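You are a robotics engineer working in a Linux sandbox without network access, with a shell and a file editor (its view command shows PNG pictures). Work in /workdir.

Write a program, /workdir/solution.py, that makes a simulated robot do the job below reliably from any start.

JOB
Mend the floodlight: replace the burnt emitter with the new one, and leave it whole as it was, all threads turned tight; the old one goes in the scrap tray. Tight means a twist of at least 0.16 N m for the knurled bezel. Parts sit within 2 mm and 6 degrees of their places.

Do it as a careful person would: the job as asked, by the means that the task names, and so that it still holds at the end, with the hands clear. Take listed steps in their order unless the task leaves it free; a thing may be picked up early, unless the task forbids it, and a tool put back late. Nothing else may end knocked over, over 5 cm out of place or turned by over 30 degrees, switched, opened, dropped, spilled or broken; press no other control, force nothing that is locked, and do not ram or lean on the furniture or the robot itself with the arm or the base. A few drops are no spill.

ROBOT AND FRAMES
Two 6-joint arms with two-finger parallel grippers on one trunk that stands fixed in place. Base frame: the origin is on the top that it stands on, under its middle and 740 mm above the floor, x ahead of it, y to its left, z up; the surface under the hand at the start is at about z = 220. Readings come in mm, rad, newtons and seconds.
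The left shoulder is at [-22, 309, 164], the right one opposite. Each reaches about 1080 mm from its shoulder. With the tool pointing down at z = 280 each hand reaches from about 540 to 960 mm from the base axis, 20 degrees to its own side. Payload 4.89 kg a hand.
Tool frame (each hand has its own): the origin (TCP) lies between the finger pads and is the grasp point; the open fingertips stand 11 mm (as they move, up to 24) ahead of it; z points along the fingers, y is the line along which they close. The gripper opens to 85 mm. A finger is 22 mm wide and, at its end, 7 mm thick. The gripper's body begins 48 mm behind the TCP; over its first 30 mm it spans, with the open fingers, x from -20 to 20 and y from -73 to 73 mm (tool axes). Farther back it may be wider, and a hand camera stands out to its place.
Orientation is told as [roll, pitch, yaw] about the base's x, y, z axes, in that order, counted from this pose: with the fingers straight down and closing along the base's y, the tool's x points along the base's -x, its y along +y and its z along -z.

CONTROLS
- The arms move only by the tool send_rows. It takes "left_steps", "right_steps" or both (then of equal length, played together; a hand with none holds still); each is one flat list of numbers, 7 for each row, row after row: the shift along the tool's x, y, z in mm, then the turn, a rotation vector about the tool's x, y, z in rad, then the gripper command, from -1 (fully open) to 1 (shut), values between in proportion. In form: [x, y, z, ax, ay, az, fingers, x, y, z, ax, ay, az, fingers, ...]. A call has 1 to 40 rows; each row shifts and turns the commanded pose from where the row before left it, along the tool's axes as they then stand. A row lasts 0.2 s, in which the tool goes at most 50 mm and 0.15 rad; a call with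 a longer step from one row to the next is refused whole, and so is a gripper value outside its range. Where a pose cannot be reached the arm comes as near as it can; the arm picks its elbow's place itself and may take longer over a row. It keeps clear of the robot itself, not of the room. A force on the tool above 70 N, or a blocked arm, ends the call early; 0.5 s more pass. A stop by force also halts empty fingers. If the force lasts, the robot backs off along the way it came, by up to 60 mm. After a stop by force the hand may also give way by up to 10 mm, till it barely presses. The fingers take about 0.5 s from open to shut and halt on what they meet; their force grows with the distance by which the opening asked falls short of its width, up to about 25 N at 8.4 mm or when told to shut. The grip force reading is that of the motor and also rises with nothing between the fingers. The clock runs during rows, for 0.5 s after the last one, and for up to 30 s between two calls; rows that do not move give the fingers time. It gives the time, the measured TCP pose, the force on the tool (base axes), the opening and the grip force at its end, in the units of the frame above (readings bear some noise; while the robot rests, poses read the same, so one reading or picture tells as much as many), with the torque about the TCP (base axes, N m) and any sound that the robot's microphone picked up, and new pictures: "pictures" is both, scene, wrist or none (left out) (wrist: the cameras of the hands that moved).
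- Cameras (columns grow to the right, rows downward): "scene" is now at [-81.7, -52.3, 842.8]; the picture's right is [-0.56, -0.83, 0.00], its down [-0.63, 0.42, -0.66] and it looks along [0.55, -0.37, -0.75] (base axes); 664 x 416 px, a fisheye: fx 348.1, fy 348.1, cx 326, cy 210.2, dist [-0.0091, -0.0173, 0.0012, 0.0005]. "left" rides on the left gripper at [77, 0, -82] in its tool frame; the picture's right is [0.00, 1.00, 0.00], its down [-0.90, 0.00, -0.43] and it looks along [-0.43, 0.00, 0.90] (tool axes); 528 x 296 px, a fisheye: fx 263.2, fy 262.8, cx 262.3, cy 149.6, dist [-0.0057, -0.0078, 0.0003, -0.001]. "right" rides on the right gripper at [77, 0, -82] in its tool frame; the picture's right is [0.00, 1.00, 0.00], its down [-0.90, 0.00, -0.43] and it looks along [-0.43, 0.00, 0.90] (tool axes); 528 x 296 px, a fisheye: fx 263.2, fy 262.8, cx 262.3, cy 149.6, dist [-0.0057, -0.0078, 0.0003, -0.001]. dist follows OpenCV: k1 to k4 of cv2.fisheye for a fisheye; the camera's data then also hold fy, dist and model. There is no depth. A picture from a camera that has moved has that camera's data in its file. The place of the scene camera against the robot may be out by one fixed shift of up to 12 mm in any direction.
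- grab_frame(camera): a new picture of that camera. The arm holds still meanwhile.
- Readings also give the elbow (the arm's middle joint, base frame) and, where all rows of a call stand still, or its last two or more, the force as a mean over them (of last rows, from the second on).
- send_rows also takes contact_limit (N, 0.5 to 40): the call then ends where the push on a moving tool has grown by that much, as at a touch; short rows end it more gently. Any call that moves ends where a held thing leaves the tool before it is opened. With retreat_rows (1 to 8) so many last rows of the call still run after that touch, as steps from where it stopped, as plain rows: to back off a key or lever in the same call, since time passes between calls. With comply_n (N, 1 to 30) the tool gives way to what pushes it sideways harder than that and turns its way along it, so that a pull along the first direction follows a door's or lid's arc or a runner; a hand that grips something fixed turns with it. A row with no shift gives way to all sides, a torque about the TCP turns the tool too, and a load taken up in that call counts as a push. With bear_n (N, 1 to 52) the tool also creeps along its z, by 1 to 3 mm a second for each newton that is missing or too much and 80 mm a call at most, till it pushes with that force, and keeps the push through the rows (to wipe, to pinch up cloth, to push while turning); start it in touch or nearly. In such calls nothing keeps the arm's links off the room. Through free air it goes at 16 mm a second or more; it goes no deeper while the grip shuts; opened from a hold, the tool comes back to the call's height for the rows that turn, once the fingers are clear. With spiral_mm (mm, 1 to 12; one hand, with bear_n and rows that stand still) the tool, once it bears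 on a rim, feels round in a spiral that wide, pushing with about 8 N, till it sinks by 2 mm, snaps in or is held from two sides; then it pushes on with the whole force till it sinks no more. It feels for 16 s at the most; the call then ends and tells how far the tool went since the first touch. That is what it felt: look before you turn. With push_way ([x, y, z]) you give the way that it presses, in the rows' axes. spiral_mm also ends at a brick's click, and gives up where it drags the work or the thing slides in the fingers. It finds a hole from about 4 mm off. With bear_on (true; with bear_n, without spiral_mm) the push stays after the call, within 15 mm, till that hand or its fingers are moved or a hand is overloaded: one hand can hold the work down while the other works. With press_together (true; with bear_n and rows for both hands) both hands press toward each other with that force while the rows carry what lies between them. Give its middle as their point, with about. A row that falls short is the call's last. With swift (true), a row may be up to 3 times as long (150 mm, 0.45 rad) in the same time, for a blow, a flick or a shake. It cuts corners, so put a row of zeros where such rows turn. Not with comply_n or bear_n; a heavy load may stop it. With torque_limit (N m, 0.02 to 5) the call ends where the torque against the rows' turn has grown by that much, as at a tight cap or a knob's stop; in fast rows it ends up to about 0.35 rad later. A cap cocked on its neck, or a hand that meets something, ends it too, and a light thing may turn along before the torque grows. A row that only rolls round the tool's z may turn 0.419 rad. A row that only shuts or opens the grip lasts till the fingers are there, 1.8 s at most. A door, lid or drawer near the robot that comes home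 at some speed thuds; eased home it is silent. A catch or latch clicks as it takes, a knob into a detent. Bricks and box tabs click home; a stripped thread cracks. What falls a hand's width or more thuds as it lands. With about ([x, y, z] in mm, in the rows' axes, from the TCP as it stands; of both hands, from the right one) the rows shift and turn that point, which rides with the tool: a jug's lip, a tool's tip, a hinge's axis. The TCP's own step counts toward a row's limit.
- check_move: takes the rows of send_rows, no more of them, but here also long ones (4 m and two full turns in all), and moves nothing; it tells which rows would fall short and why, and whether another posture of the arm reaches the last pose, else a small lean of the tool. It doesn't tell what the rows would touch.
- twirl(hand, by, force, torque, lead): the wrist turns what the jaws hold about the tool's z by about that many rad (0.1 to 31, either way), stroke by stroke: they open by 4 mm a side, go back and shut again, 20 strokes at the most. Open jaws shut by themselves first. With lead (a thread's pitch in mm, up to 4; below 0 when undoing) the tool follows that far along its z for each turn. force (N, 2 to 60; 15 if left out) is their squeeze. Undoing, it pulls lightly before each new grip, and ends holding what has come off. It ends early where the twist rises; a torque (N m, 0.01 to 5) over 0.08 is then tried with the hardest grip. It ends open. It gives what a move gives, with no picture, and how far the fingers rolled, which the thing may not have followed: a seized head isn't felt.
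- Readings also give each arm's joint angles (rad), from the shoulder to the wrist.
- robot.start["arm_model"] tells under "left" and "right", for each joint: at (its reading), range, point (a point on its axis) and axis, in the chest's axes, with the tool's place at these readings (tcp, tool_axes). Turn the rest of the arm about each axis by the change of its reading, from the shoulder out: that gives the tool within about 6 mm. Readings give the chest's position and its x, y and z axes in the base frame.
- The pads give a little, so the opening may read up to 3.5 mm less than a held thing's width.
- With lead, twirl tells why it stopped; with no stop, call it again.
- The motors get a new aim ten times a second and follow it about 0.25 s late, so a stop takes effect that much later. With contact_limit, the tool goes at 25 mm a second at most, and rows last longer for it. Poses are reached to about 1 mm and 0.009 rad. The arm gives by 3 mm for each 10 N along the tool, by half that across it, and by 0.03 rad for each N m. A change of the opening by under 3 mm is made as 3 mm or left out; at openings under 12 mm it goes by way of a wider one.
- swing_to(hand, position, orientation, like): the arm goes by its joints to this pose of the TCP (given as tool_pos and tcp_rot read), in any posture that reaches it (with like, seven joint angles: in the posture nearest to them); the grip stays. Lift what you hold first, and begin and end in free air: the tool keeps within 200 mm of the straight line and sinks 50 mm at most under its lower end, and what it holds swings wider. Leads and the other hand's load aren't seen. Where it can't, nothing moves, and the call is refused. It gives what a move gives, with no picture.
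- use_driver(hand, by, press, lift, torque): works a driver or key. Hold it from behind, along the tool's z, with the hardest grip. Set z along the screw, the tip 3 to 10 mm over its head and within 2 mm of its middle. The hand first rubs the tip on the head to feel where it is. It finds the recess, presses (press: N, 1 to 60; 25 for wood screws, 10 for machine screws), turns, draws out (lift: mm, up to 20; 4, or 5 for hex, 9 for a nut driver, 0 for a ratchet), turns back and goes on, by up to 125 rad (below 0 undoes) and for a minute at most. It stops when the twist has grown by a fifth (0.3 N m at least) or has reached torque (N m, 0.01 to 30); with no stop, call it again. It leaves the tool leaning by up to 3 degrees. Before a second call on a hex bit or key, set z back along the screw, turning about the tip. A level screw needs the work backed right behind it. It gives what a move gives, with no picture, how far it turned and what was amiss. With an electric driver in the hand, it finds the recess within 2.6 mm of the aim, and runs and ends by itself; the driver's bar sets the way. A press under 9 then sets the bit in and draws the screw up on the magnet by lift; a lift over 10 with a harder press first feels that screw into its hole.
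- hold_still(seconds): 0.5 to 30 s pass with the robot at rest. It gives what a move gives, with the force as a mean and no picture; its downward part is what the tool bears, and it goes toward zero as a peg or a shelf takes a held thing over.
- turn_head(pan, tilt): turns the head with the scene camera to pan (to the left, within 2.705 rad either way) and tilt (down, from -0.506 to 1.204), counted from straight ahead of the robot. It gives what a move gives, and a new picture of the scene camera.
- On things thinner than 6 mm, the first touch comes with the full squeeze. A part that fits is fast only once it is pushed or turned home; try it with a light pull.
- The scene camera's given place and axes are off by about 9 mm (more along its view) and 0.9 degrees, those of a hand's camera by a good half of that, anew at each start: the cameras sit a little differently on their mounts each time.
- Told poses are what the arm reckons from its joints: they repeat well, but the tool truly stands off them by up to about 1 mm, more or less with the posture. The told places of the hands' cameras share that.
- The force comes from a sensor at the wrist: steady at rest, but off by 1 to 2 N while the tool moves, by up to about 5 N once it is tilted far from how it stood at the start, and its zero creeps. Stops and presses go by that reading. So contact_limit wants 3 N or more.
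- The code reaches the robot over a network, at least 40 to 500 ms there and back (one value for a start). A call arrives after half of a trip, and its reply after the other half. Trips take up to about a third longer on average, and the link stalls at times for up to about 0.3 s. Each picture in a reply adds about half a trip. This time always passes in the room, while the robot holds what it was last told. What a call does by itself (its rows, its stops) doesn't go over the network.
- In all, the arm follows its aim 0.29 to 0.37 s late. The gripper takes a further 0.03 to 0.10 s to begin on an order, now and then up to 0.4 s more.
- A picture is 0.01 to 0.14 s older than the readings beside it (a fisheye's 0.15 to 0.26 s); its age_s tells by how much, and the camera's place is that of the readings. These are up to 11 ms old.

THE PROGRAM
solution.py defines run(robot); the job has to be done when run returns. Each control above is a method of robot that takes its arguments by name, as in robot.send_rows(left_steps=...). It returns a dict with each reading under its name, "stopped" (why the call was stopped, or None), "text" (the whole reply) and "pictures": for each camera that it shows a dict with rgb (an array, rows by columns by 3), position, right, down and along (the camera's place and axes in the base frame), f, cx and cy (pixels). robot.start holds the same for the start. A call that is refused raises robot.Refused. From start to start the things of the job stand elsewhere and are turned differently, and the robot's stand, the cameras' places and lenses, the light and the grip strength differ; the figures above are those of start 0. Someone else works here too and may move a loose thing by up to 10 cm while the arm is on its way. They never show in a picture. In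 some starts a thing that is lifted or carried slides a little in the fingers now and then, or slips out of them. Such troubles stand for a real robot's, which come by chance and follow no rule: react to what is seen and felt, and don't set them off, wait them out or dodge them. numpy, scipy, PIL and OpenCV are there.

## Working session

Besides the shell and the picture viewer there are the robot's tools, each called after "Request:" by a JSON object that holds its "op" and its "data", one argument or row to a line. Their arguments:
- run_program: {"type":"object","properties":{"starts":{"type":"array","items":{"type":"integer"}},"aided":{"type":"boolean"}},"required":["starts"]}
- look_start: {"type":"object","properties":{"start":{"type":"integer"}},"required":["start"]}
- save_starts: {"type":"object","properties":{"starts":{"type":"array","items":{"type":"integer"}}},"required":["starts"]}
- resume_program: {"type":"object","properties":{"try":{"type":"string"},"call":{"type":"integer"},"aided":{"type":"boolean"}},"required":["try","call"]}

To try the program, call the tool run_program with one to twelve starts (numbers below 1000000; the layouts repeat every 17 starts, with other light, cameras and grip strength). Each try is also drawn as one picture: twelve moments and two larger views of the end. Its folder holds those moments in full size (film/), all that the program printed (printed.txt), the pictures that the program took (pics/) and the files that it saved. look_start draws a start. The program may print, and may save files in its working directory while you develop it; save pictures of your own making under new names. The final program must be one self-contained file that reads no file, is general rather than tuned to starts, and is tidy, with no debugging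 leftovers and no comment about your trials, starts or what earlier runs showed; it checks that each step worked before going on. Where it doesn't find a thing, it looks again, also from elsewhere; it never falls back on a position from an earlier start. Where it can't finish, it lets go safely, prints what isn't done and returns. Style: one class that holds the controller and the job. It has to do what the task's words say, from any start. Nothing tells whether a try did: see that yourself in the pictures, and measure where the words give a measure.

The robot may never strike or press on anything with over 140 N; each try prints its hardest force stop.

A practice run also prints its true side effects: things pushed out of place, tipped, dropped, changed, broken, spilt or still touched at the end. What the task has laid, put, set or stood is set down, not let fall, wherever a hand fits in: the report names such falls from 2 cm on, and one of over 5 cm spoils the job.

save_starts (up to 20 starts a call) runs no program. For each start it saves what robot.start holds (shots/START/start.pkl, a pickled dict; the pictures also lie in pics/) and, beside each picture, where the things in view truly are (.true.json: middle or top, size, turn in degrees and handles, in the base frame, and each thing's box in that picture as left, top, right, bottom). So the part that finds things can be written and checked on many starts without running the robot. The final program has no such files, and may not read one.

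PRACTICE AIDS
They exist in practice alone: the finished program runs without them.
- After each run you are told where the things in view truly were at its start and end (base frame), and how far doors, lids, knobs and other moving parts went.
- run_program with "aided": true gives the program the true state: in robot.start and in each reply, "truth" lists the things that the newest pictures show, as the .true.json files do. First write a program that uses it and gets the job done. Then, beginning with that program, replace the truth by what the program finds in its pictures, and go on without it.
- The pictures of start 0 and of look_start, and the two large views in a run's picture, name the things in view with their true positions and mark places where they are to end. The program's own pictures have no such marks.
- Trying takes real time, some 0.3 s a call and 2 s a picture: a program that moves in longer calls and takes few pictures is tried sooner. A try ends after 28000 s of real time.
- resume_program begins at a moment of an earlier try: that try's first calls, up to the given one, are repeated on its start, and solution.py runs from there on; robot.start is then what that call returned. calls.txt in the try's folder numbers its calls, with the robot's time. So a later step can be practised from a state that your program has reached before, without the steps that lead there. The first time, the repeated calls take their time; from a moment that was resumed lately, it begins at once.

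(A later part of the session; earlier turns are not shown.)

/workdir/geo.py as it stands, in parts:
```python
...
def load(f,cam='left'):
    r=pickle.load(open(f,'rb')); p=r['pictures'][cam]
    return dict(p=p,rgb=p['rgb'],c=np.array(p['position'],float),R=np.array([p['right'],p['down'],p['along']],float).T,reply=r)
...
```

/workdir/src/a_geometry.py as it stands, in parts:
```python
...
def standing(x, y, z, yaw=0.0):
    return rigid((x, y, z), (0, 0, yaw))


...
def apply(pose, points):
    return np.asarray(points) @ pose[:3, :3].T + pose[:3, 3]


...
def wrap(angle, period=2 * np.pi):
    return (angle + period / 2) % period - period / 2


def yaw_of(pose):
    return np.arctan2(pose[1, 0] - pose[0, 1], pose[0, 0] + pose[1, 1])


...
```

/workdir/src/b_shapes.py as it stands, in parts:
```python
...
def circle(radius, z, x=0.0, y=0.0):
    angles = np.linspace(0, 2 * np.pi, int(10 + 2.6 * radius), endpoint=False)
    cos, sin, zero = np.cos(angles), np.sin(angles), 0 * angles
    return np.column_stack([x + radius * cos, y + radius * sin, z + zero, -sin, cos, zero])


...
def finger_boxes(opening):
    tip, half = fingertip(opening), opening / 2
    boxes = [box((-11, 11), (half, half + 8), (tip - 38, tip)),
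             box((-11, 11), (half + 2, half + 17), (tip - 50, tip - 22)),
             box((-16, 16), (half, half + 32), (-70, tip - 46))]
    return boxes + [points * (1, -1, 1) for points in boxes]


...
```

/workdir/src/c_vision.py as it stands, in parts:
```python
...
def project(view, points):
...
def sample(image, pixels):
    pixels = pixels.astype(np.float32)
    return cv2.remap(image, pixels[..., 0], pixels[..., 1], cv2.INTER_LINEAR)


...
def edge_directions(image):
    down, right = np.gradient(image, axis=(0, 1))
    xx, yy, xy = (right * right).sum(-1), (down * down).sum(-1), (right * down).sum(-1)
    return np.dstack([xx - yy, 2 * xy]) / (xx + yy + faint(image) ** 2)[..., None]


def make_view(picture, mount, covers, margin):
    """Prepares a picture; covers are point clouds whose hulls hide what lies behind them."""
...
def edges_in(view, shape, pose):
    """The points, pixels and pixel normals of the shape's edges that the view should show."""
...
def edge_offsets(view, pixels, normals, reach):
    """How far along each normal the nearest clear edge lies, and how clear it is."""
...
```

Request:
{"op": "run_program", "data": {
  "starts": [10,11,12,13,14,15,16],
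  "aided": true
}}

```text
start 10: the program ran to its end; ended at 78 s after 92 calls; force stops 0; side effects: none; picture: runs/025_start10/film.png
truly, at the start (base frame, mm): floodlight housing middle [224.0, -222.0, 39.0], turned -148.0 degrees; emitter middle [195.0, -117.0, 8.0], turned 40.0 degrees; lens plate middle [224.0, -222.0, 78.0], turned -148.0 degrees; knurled bezel middle [224.0, -222.0, 72.0], turned -148.0 degrees; burnt emitter middle [224.0, -222.0, 77.0], turned -148.0 degrees; flood scrap top [231.0, -397.0, 4.0], turned -83.0 degrees; leaflet middle [463.0, -211.0, 133.0], turned -89.0 degrees; top tool cabinet drawer middle [251.0, -900.0, 132.0], slid to 0.0 (shut 0.0, open 375.0); ribbed block middle [248.0, -30.0, 8.0], turned -90.0 degrees; ribbed block middle [138.0, -30.0, 8.0], turned -90.0 degrees; second tool cabinet drawer middle [251.0, -900.0, 39.0], slid to 0.0 (shut 0.0, open 375.0); leaflet middle [487.0, 290.0, 133.0], turned -90.0 degrees
truly, at the end (base frame, mm): floodlight housing middle [224.0, -222.0, 39.0], turned -148.0 degrees; emitter middle [195.0, -117.0, 8.0], turned 40.0 degrees; lens plate middle [224.0, -222.0, 78.0], turned -148.0 degrees; knurled bezel middle [224.0, -222.0, 72.0], turned -148.0 degrees; burnt emitter middle [224.0, -222.0, 77.0], turned -148.0 degrees; flood scrap top [231.0, -397.0, 4.0], turned -83.0 degrees; ribbed block middle [248.0, -30.0, 8.0], turned -90.0 degrees; ribbed block middle [138.0, -30.0, 8.0], turned -90.0 degrees; white keypad middle [28.0, -105.0, 8.0], turned -89.0 degrees; leaflet middle [463.0, -211.0, 133.0], turned -89.0 degrees; scrap tray middle [231.0, -397.0, 14.0], turned -83.0 degrees; blue balun carton middle [208.0, 290.0, 8.0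], turned -86.0 degrees
truly, parts that move: top tool cabinet drawer slides from 0 (shut) to 375 (open) mm: 0 at the start, 0 to 0 on the way, 0 at the end; second tool cabinet drawer slides from 0 (shut) to 375 (open) mm: 0 at the start, 0 to 0 on the way, 0 at the end
R [2.482, -0.55, 0.0, 1.684, 1.14, 1.569, -1.089] [-207.4, -382.5, 450.3]
light [224.0, -222.0, 39.0] .####################
emitter [195.0, -117.0, 8.0] .####################
tray [231.0, -397.0, 14.0] ..########..###..###.

start 11: the program ran to its end; ended at 76 s after 92 calls; force stops 0; side effects: none; picture: runs/025_start11/film.png
truly, at the start (base frame, mm): floodlight housing middle [186.0, -135.0, 39.0], turned -92.0 degrees; emitter middle [156.0, -301.0, 8.0], turned 16.0 degrees; lens plate middle [186.0, -135.0, 78.0], turned -92.0 degrees; knurled bezel middle [186.0, -135.0, 72.0], turned -92.0 degrees; burnt emitter middle [186.0, -135.0, 77.0], turned -92.0 degrees; flood scrap top [280.0, -317.0, 4.0], turned -74.0 degrees; leaflet middle [471.0, -198.0, 133.0], turned -87.0 degrees; leaflet middle [487.0, 290.0, 133.0], turned -90.0 degrees; ribbed block middle [248.0, -30.0, 8.0], turned -90.0 degrees; scrap tray middle [280.0, -317.0, 14.0], turned -74.0 degrees
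truly, at the end (base frame, mm): floodlight housing middle [186.0, -135.0, 39.0], turned -92.0 degrees; emitter middle [156.0, -301.0, 8.0], turned 16.0 degrees; lens plate middle [186.0, -135.0, 78.0], turned -92.0 degrees; knurled bezel middle [186.0, -135.0, 72.0], turned -92.0 degrees; burnt emitter middle [186.0, -135.0, 77.0], turned -92.0 degrees; flood scrap top [280.0, -317.0, 4.0], turned -74.0 degrees; scrap tray middle [280.0, -317.0, 14.0], turned -74.0 degrees; white keypad middle [28.0, -105.0, 8.0], turned -89.0 degrees; ribbed block middle [138.0, -30.0, 8.0], turned -90.0 degrees; ribbed block middle [248.0, -30.0, 8.0], turned -90.0 degrees; leaflet middle [471.0, -198.0, 133.0], turned -87.0 degrees
R [2.489, -0.546, 0.0, 1.684, 1.138, 1.578, -0.778] [-206.9, -382.3, 449.4]
light [186.0, -135.0, 39.0] .####################
emitter [156.0, -301.0, 8.0] .....######....#....#
tray [280.0, -317.0, 14.0] .####################

start 12: the program ran to its end; ended at 69 s after 92 calls; force stops 0; side effects: none; picture: runs/025_start12/film.png
truly, at the start (base frame, mm): floodlight housing middle [167.0, -182.0, 39.0], turned -168.0 degrees; emitter middle [145.0, -69.0, 13.0], turned -57.0 degrees; lens plate middle [167.0, -182.0, 78.0], turned -168.0 degrees; knurled bezel middle [167.0, -182.0, 72.0], turned -168.0 degrees; burnt emitter middle [167.0, -182.0, 77.0], turned -168.0 degrees; flood scrap top [251.0, -368.0, 4.0], turned -90.0 degrees; leaflet middle [475.0, -175.0, 133.0], turned -88.0 degrees; ribbed block middle [248.0, -30.0, 8.0], turned -90.0 degrees; ribbed block middle [131.0, -23.0, 8.0], turned -101.0 degrees; scrap tray middle [251.0, -368.0, 14.0], turned -90.0 degrees; leaflet middle [487.0, 290.0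, 133.0], turned -90.0 degrees; top tool cabinet drawer middle [251.0, -900.0, 132.0], slid to 0.0 (shut 0.0, open 375.0)
truly, at the end (base frame, mm): floodlight housing middle [167.0, -182.0, 39.0], turned -168.0 degrees; emitter middle [145.0, -69.0, 13.0], turned -57.0 degrees; lens plate middle [167.0, -182.0, 78.0], turned -168.0 degrees; knurled bezel middle [167.0, -182.0, 72.0], turned -168.0 degrees; burnt emitter middle [167.0, -182.0, 77.0], turned -168.0 degrees; flood scrap top [251.0, -368.0, 4.0], turned -90.0 degrees; ribbed block middle [131.0, -23.0, 8.0], turned -101.0 degrees; ribbed block middle [248.0, -30.0, 8.0], turned -90.0 degrees; white keypad middle [28.0, -105.0, 8.0], turned -89.0 degrees; scrap tray middle [251.0, -368.0, 14.0], turned -90.0 degrees; leaflet middle [475.0, -175.0, 133.0], turned -88.0 degrees; blue balun carton middle [208.0, 290.0, 8.0], turned -86.0 degrees
truly, parts that move: top tool cabinet drawer slides from 0 (shut) to 375 (open) mm: 0 at the start, 0 to 0 on the way, 0 at the end
R [2.477, -0.548, 0.0, 1.684, 1.138, 1.571, -0.864] [-207.2, -381.1, 450.0]
light [167.0, -182.0, 39.0] .####################
emitter [145.0, -69.0, 13.0] .####################
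tray [251.0, -368.0, 14.0] .####################

start 13: the program ran to its end; ended at 70 s after 93 calls; force stops 0; side effects: none; picture: runs/025_start13/film.png
truly, at the start (base frame, mm): floodlight housing middle [134.0, -245.0, 39.0], turned -43.0 degrees; emitter middle [213.0, -90.0, 8.0], turned 154.0 degrees; lens plate middle [134.0, -245.0, 78.0], turned -43.0 degrees; knurled bezel middle [134.0, -245.0, 72.0], turned -43.0 degrees; burnt emitter middle [134.0, -245.0, 77.0], turned -43.0 degrees; flood scrap top [274.0, -371.0, 4.0], turned -91.0 degrees; leaflet middle [471.0, -259.0, 133.0], turned -89.0 degrees; ribbed block middle [257.0, -55.0, 8.0], turned -53.0 degrees; ribbed block middle [169.0, -122.0, 8.0], turned -53.0 degrees; leaflet middle [487.0, 290.0, 133.0], turned -90.0 degrees; scrap tray middle [274.0, -371.0, 14.0], turned -91.0 degrees
truly, at the end (base frame, mm): floodlight housing middle [134.0, -245.0, 39.0], turned -43.0 degrees; emitter middle [213.0, -90.0, 8.0], turned 154.0 degrees; lens plate middle [134.0, -245.0, 78.0], turned -43.0 degrees; knurled bezel middle [134.0, -245.0, 72.0], turned -43.0 degrees; burnt emitter middle [134.0, -245.0, 77.0], turned -43.0 degrees; flood scrap top [274.0, -371.0, 4.0], turned -91.0 degrees; ribbed block middle [169.0, -122.0, 8.0], turned -53.0 degrees; ribbed block middle [257.0, -55.0, 8.0], turned -53.0 degrees; white keypad middle [28.0, -105.0, 8.0], turned -89.0 degrees; leaflet middle [471.0, -259.0, 133.0], turned -89.0 degrees; scrap tray middle [274.0, -371.0, 14.0], turned -91.0 degrees; blue balun carton middle [208.0, 290.0, 8.0], turned -86.0 degrees
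R [2.485, -0.546, 0.0, 1.682, 1.136, 1.573, 0.005] [-207.5, -382.5, 450.4]
light [134.0, -245.0, 39.0] .####################
emitter [213.0, -90.0, 8.0] .####################
tray [274.0, -371.0, 14.0] .####################
!! emitter None [-1.4 -0.8 43.8] 0.0
right_joint angles: [2.48, -0.546, 0.0, 1.681, 1.134, 1.569, 0.002]
right_elbow: [229.9, -561.0, 527.1]
left joints allow a turn about the tool's z of: [0.0, -6.109]
chest position: [-0.0, 0.0, 163.9]
chest axes: [[1.0, 0.0, 0.0], [0.0, 1.0, 0.0], [0.0, 0.0, 1.0]]
head pan, tilt: [-0.497, 1.201]

start 14: the program ran to its end; ended at 65 s after 92 calls; force stops 0; side effects: none; picture: runs/025_start14/film.png
truly, at the start (base frame, mm): floodlight housing middle [199.0, -193.0, 39.0], turned -71.0 degrees; emitter middle [168.0, -101.0, 8.0], turned -15.0 degrees; lens plate middle [199.0, -193.0, 78.0], turned -71.0 degrees; knurled bezel middle [199.0, -193.0, 72.0], turned -71.0 degrees; burnt emitter middle [199.0, -193.0, 77.0], turned -71.0 degrees; flood scrap top [268.0, -406.0, 4.0], turned -61.0 degrees; leaflet middle [467.0, -206.0, 133.0], turned -91.0 degrees; ribbed block middle [248.0, -30.0, 8.0], turned -90.0 degrees; leaflet middle [487.0, 290.0, 133.0], turned -90.0 degrees; top tool cabinet drawer middle [251.0, -900.0, 132.0], slid to 0.0 (shut 0.0, open 375.0)
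truly, at the end (base frame, mm): floodlight housing middle [199.0, -193.0, 39.0], turned -71.0 degrees; emitter middle [168.0, -101.0, 8.0], turned -15.0 degrees; lens plate middle [199.0, -193.0, 78.0], turned -71.0 degrees; knurled bezel middle [199.0, -193.0, 72.0], turned -71.0 degrees; burnt emitter middle [199.0, -193.0, 77.0], turned -71.0 degrees; flood scrap top [268.0, -406.0, 4.0], turned -61.0 degrees; ribbed block middle [138.0, -30.0, 8.0], turned -90.0 degrees; ribbed block middle [248.0, -30.0, 8.0], turned -90.0 degrees; white keypad middle [28.0, -105.0, 8.0], turned -89.0 degrees; leaflet middle [467.0, -206.0, 133.0], turned -91.0 degrees; scrap tray middle [268.0, -406.0, 14.0], turned -61.0 degrees; blue balun carton middle [208.0, 290.0, 8.0], turned -86.0 degrees
truly, parts that move: top tool cabinet drawer slides from 0 (shut) to 375 (open) mm: 0 at the start, 0 to 0 on the way, 0 at the end
R [2.478, -0.55, 0.0, 1.684, 1.14, 1.573, -0.948] [-207.2, -381.1, 450.7]
light [199.0, -193.0, 39.0] .####################
emitter [168.0, -101.0, 8.0] .####################
tray [268.0, -406.0, 14.0] .####################

start 15: the program ran to its end; ended at 89 s after 92 calls; force stops 0; side effects: none; picture: runs/025_start15/film.png
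truly, at the start (base frame, mm): floodlight housing middle [160.0, -122.0, 39.0], turned -24.0 degrees; emitter middle [142.0, 34.0, 12.0], turned -179.0 degrees; lens plate middle [160.0, -122.0, 78.0], turned -24.0 degrees; knurled bezel middle [160.0, -122.0, 72.0], turned -24.0 degrees; burnt emitter middle [160.0, -122.0, 77.0], turned -24.0 degrees; flood scrap top [225.0, -304.0, 4.0], turned -65.0 degrees; leaflet middle [477.0, -233.0, 133.0], turned -90.0 degrees; ribbed block middle [248.0, -30.0, 8.0], turned -90.0 degrees; ribbed block middle [138.0, -21.0, 8.0], turned -57.0 degrees; leaflet middle [487.0, 290.0, 133.0], turned -90.0 degrees; scrap tray middle [225.0, -304.0, 14.0], turned -65.0 degrees
truly, at the end (base frame, mm): floodlight housing middle [160.0, -122.0, 39.0], turned -24.0 degrees; emitter middle [142.0, 34.0, 12.0], turned -179.0 degrees; lens plate middle [160.0, -122.0, 78.0], turned -24.0 degrees; knurled bezel middle [160.0, -122.0, 72.0], turned -24.0 degrees; burnt emitter middle [160.0, -122.0, 77.0], turned -24.0 degrees; flood scrap top [225.0, -304.0, 4.0], turned -65.0 degrees; ribbed block middle [138.0, -21.0, 8.0], turned -57.0 degrees; ribbed block middle [248.0, -30.0, 8.0], turned -90.0 degrees; white keypad middle [28.0, -105.0, 8.0], turned -89.0 degrees; blue balun carton middle [208.0, 290.0, 8.0], turned -86.0 degrees; scrap tray middle [225.0, -304.0, 14.0], turned -65.0 degrees; brown mailer right inner wall middle [102.0, 415.0, 2.0], turned to 0.0 degrees (shut 90.0, open 0.0); leaflet middle [477.0, -233.0, 133.0], turned -90.0 degrees; leaflet middle [487.0, 290.0, 133.0], turned -90.0 degrees
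truly, parts that move: brown mailer right inner wall turns from 90 (shut) to 0 (open) degrees: 0 at the start, 0 to 0 on the way, 0 at the end
R [2.478, -0.546, 0.0, 1.682, 1.134, 1.571, -0.763] [-207.0, -381.4, 450.3]
light [160.0, -122.0, 39.0] .####################
emitter [142.0, 34.0, 12.0] ..###################
tray [225.0, -304.0, 14.0] .####################

start 16: the program ran to its end; ended at 65 s after 92 calls; force stops 0; side effects: none; picture: runs/025_start16/film.png
truly, at the start (base frame, mm): floodlight housing middle [179.0, -170.0, 39.0], turned -145.0 degrees; emitter middle [115.0, -54.0, 13.0], turned -86.0 degrees; lens plate middle [179.0, -170.0, 78.0], turned -145.0 degrees; knurled bezel middle [179.0, -170.0, 72.0], turned -145.0 degrees; burnt emitter middle [179.0, -170.0, 77.0], turned -145.0 degrees; flood scrap top [230.0, -401.0, 4.0], turned -87.0 degrees; leaflet middle [477.0, -195.0, 133.0], turned -91.0 degrees; ribbed block middle [248.0, -30.0, 8.0], turned -90.0 degrees; scrap tray middle [230.0, -401.0, 14.0], turned -87.0 degrees; ribbed block middle [121.0, -10.0, 8.0], turned -75.0 degrees; leaflet middle [487.0, 290.0, 133.0], turned -90.0 degrees
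truly, at the end (base frame, mm): floodlight housing middle [179.0, -170.0, 39.0], turned -145.0 degrees; emitter middle [115.0, -54.0, 13.0], turned -86.0 degrees; lens plate middle [179.0, -170.0, 78.0], turned -145.0 degrees; knurled bezel middle [179.0, -170.0, 72.0], turned -145.0 degrees; burnt emitter middle [179.0, -170.0, 77.0], turned -145.0 degrees; flood scrap top [230.0, -401.0, 4.0], turned -87.0 degrees; ribbed block middle [121.0, -10.0, 8.0], turned -75.0 degrees; white keypad middle [28.0, -105.0, 8.0], turned -89.0 degrees; ribbed block middle [248.0, -30.0, 8.0], turned -90.0 degrees; blue balun carton middle [208.0, 290.0, 8.0], turned -86.0 degrees; leaflet middle [477.0, -195.0, 133.0], turned -91.0 degrees; scrap tray middle [230.0, -401.0, 14.0], turned -87.0 degrees
R [2.485, -0.546, 0.0, 1.682, 1.14, 1.574, -0.604] [-207.9, -381.9, 450.4]
light [179.0, -170.0, 39.0] .####################
emitter [115.0, -54.0, 13.0] .####################
tray [230.0, -401.0, 14.0] .#########..##...###.
```

```bash
cd /workdir; cat > data.py <<'E'
import glob,pickle
def logs():
    out={}
    for f in sorted(glob.glob('/workdir/runs/02[345]_start*/log.pkl')):
        out[int(f.split('start')[1].split('/')[0])]=pickle.load(open(f,'rb'))
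    return dict(sorted(out.items()))
def truth(log):
    t={}
    for e in log:
        for x in e['truth']: t[x['name']]=x
    return t
E
python3 - <<'E'
import data,cv2,numpy as np
L=data.logs()
rows=[np.hstack([e['picture']['rgb'] for e in L[s][:3]]) for s in (0,5,7,8)]
cv2.imwrite('v/a.png',np.vstack(rows)[...,::-1])
ims=[L[s][5]['picture']['rgb'][60:260,164:364] for s in L]+[L[s][-1]['picture']['rgb'][20:220,164:364] for s in L]
ims.append(ims[0]*0)
cv2.imwrite('v/b.png',np.vstack([np.hstack(ims[i:i+7]) for i in range(0,35,7)])[...,::-1])
E
```

```text
(no output)
```

View /workdir/v/a.png

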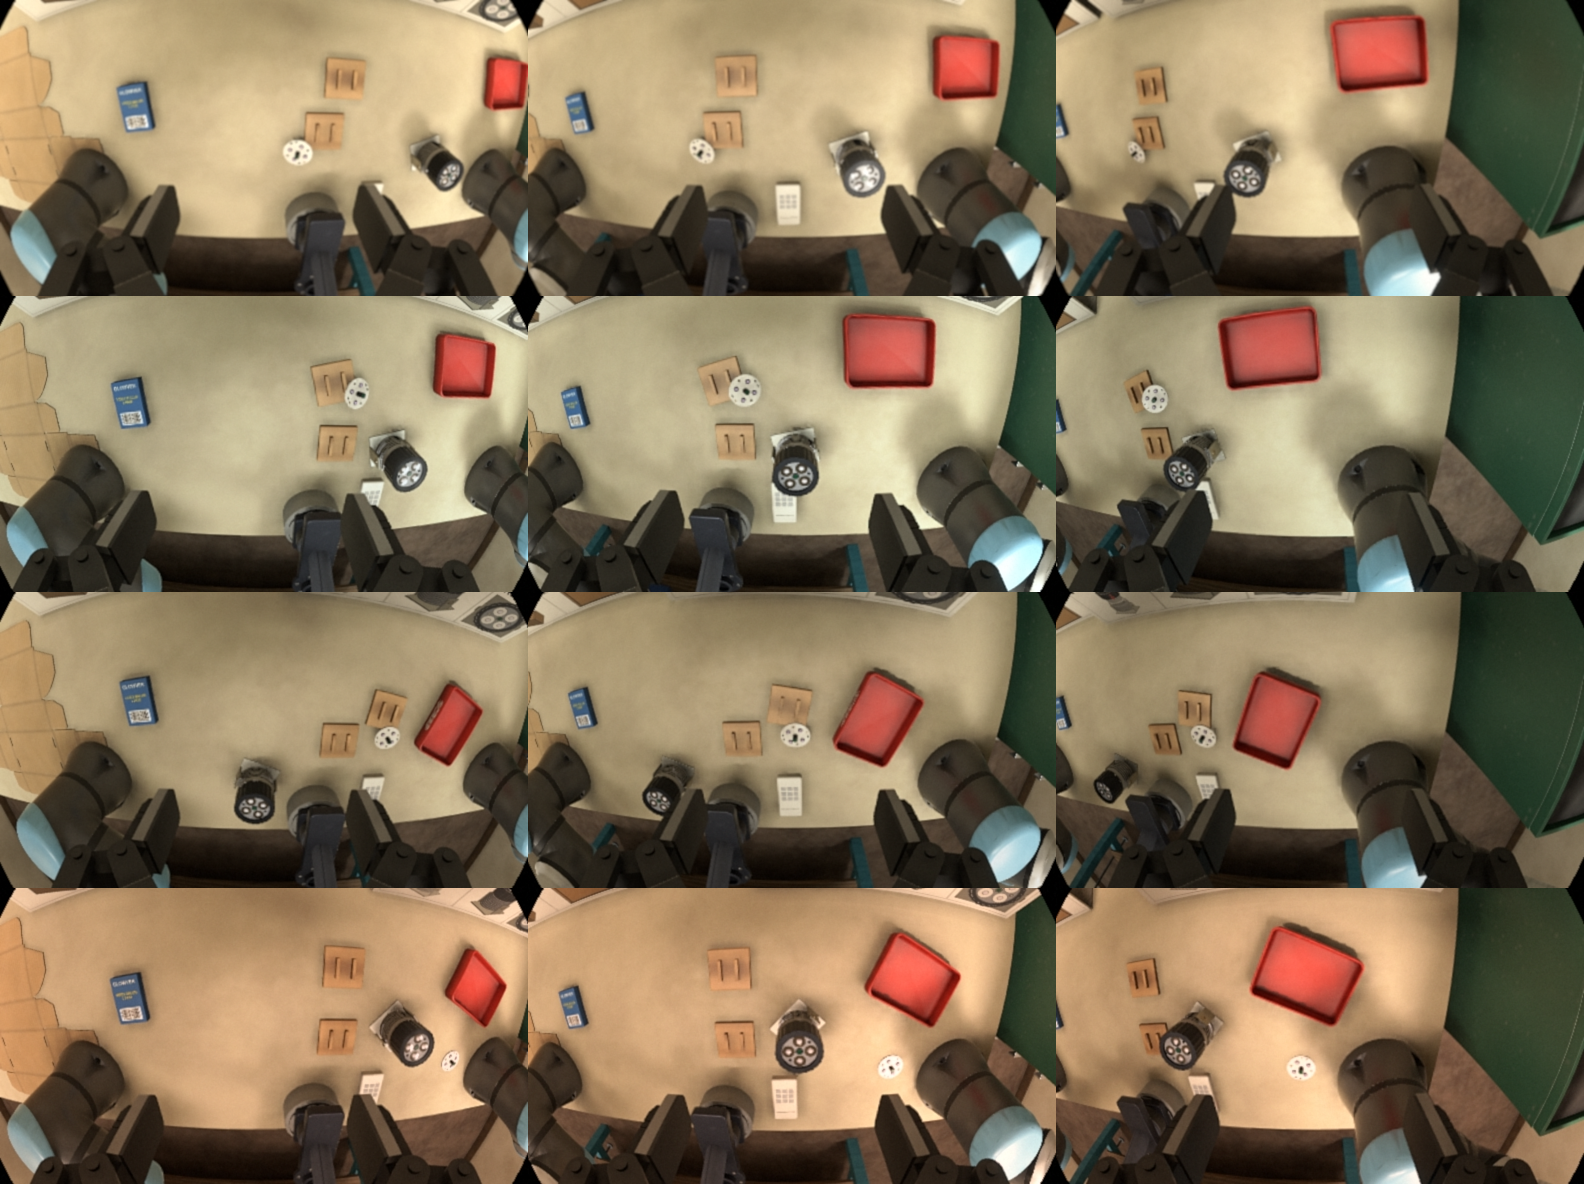

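View /workdir/v/b.png

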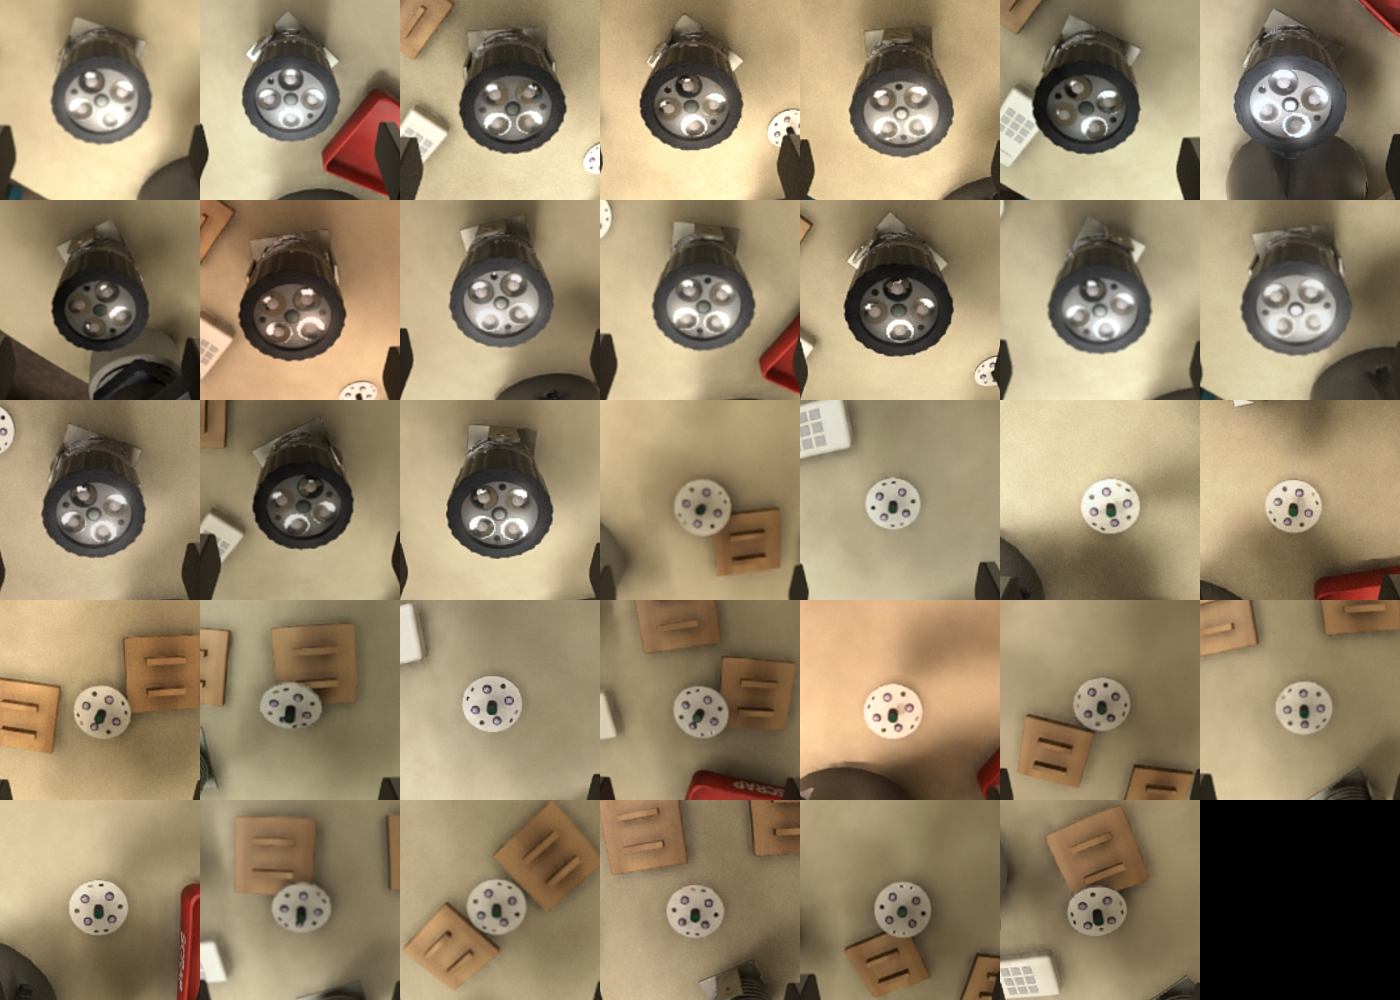

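```bash
cd /workdir; cat > src/d_bench.py <<'E'
# ---------------------------------------------------------------------------- the bench

CELL = 1.5
BENCH = np.stack(np.meshgrid(np.arange(-30, 375, CELL), np.arange(-570, 400, CELL), indexing="ij"), -1)
TRAY_SIZE = np.array([130.0, 100.0])
TRAY_FLOOR, TRAY_RIM = 4.0, 28.0


def cell_of(points):
    cells = np.rint((np.asarray(points)[..., :2] - BENCH[0, 0]) / CELL).astype(int)
    return tuple(np.moveaxis(np.clip(cells, 0, np.subtract(BENCH.shape[:2], 1)), -1, 0))


def from_above(view, z):
    """The picture laid on the level plane at that height, and the cells that it shows well."""
    points = np.dstack([BENCH, np.full(BENCH.shape[:2], z)])
    pixels = project(view, points)
    rays = view.camera[:3, 3] - points
    steep = rays[..., 2] > 0.6 * np.linalg.norm(rays, axis=2)
    return sample(view.image, pixels), steep & (sample(view.clear, pixels) > 0.99)


def tints(colours, bench):
    """Brightness, redness and blueness against the bench's colour, on a log scale."""
    red, green, blue = np.moveaxis(np.log((colours + 6) / (bench + 6)), -1, 0)
    return np.stack([green, red - green, blue - green], -1)


def tint_map(view, z):
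    colours, shown = from_above(view, z)
    return tints(colours, np.median(colours[shown], axis=0)), shown


def ring_places(views, radii, z, count):
    """The places where circles of these radii at that height show best, the best first."""
    ticks = np.arange(-24, 25) * CELL
    x, y = np.meshgrid(ticks, ticks, indexing="ij")
    ring = sum(np.exp(-(np.hypot(x, y) - radius) ** 2 / 4) for radius in radii)
    angle = 2 * np.arctan2(x, y)
    total, seen = 0, 0
    for view in views:
        colours, shown = from_above(view, z)
        lines = edge_directions(colours) * shown[..., None]
        match = sum(cv2.filter2D(lines[..., i], -1, ring * wave(angle) / ring.sum())
                    for i, wave in enumerate((np.cos, np.sin)))
        total, seen = total + shown * ndimage.maximum_filter(match, 5), seen + shown
    match = ndimage.gaussian_filter(total / (seen + 0.3), 1.5)
    peaks = np.argwhere(match == ndimage.maximum_filter(match, 21))
    return [BENCH[tuple(cell)] for cell in peaks[np.argsort(-match[tuple(peaks.T)])[:count]]]


def clutter_map(views):
    """The cells that no view shows as bare bench."""
    bare = np.zeros(BENCH.shape[:2], bool)
    for view in views:
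        colours, shown = from_above(view, 0)
        tint = ndimage.gaussian_filter(tint_map(view, 0)[0], (1, 1, 0))
        edges = np.linalg.norm(edge_directions(cv2.GaussianBlur(colours, (0, 0), 0.8)), axis=2) > 0.6
        odd = edges | (np.linalg.norm(tint[..., 1:], axis=2) > 0.13) | (tint[..., 0] < -0.8)
        bare |= ndimage.binary_opening(shown & ~odd, np.ones((7, 7)))
    return ~bare


def find_tray(views):
    """The pose of the red tray, with x along its length, or None."""
    votes, seen = 0, 0
    for view in views:
        tint, shown = tint_map(view, TRAY_RIM)
        votes, seen = votes + (shown & (tint[..., 1] > 0.45)), seen + shown
    red = ndimage.binary_opening(votes > 0.6 * seen, np.ones((3, 3)))
    labels, count = ndimage.label(red)
    if count:
        cells = BENCH[labels == 1 + np.bincount(labels[red] - 1).argmax()]
        middle, size, degrees = cv2.minAreaRect(cells.astype(np.float32))
        if np.abs(np.sort(size)[::-1] - TRAY_SIZE).max() < 18:
            return standing(*middle, 0, np.radians(degrees + 90 * (size[0] < size[1])))
    return None


E
cat > lib.py <<'E'
for f in 'a_geometry b_shapes c_vision d_bench'.split(): exec(compile(open(f'/workdir/src/{f}.py').read(),f,'exec'))
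import data,pickle,time
def view_of(e,mount=np.eye(4),margin=8):
    cov=[apply(e['tool'],b) for b in finger_boxes(e['opening'])]+list(e.get('covers',[]))
    return make_view(e['picture'],mount,cov,margin)
def overlay(v,shape,pose,half=70,sc=3):
    _,uv,n=edges_in(v,shape,pose)
    c=project(v,apply(pose,shape.edges[:,:3].mean(0))).astype(int)-half
    c=np.clip(c,-290,500)
    pad=np.pad(v.image.astype(np.uint8),((300,400),(300,400),(0,0)))
    im=cv2.resize(pad[300+c[1]:300+c[1]+2*half,300+c[0]:300+c[0]+2*half],None,fx=sc,fy=sc,interpolation=cv2.INTER_CUBIC)[...,::-1].copy()
    if len(uv):
        off,w=edge_offsets(v,uv,n,1.5)
        for p,o,ww in zip(uv,off,w):
            q=(p-c+.5)*sc-.5
            cv2.circle(im,(int(q[0]*16),int(q[1]*16)),12,(0,255,0) if abs(o)<.6 and ww>.4 else (0,0,255),-1,cv2.LINE_AA,4)
    return im
def sheet(ims,cols,out='/workdir/v/a.png'):
    ims=list(ims)
    while len(ims)%cols: ims.append(ims[0]*0)
    cv2.imwrite(out,np.vstack([np.hstack(ims[i:i+cols]) for i in range(0,len(ims),cols)]))
E
cat > t6.py <<'E'
from lib import *
L=data.logs(); ims=[]
for s,log in L.items():
    T=data.truth(log); V=[view_of(e) for e in log[:3]]
    t0=time.time()
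    c=ring_places(V,(22,29.7),87.5,6); d=[np.linalg.norm(p-T['floodlight housing']['centre'][:2]) for p in c]
    e=ring_places(V,(23,),6,8); de=[np.linalg.norm(p-T['emitter']['centre'][:2]) for p in e]
    tr=find_tray(V); tt=T['scrap tray']
    cl=clutter_map(V)
    print(s,'light',np.argmin(d),round(min(d),1),'emitter',np.argmin(de),round(min(de),1),'tray',None if tr is None else (np.round(tr[:2,3]-tt['centre'][:2]),round(np.degrees(wrap(yaw_of(tr)-np.radians(tt['yaw']),np.pi)))),round(time.time()-t0,2))
    im=from_above(V[1],0)[0].astype(np.uint8)[...,::-1].copy(); im[cl]=im[cl]//2+np.uint8([100,0,0])
    ims.append(cv2.resize(im[::-1,::-1],None,fx=.8,fy=.8))
sheet(ims,3)
E
python3 t6.py
```

```text
0 light 0 7.5 emitter 0 6.0 tray (array([3., 9.]), 0) 0.49
1 light 0 15.7 emitter 0 16.1 tray (array([11., 23.]), 1) 0.49
2 light 0 11.3 emitter 0 12.9 tray (array([ 6., -7.]), 0) 0.49
3 light 0 6.2 emitter 0 6.0 tray (array([ 1., 12.]), -1) 0.5
4 light 0 4.2 emitter 0 4.3 tray (array([-2.,  3.]), 0) 0.49
5 light 0 5.7 emitter 0 8.5 tray (array([8., 3.]), 0) 0.48
6 light 0 8.5 emitter 0 11.9 tray (array([9., 9.]), -1) 0.48
7 light 0 9.0 emitter 0 6.7 tray (array([ 7., -1.]), 0) 0.52
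8 light 0 4.3 emitter 0 2.5 tray (array([2., 5.]), 0) 0.52
9 light 0 6.0 emitter 0 8.1 tray (array([6., 7.]), 0) 0.51
10 light 0 3.2 emitter 0 3.0 tray (array([1., 4.]), 0) 0.54
11 light 0 1.5 emitter 0 1.0 tray (array([2., 3.]), 0) 0.51
12 light 0 2.7 emitter 0 1.6 tray (array([1., 2.]), 0) 0.55
13 light 0 1.1 emitter 0 3.4 tray (array([6., 4.]), 1) 0.52
14 light 0 3.5 emitter 0 5.2 tray (array([-1., 10.]), 0) 0.57
15 light 0 2.1 emitter 0 1.1 tray (array([5., 8.]), 1) 0.56
16 light 0 2.7 emitter 0 0.5 tray (array([4., 4.]), 0) 0.62
```

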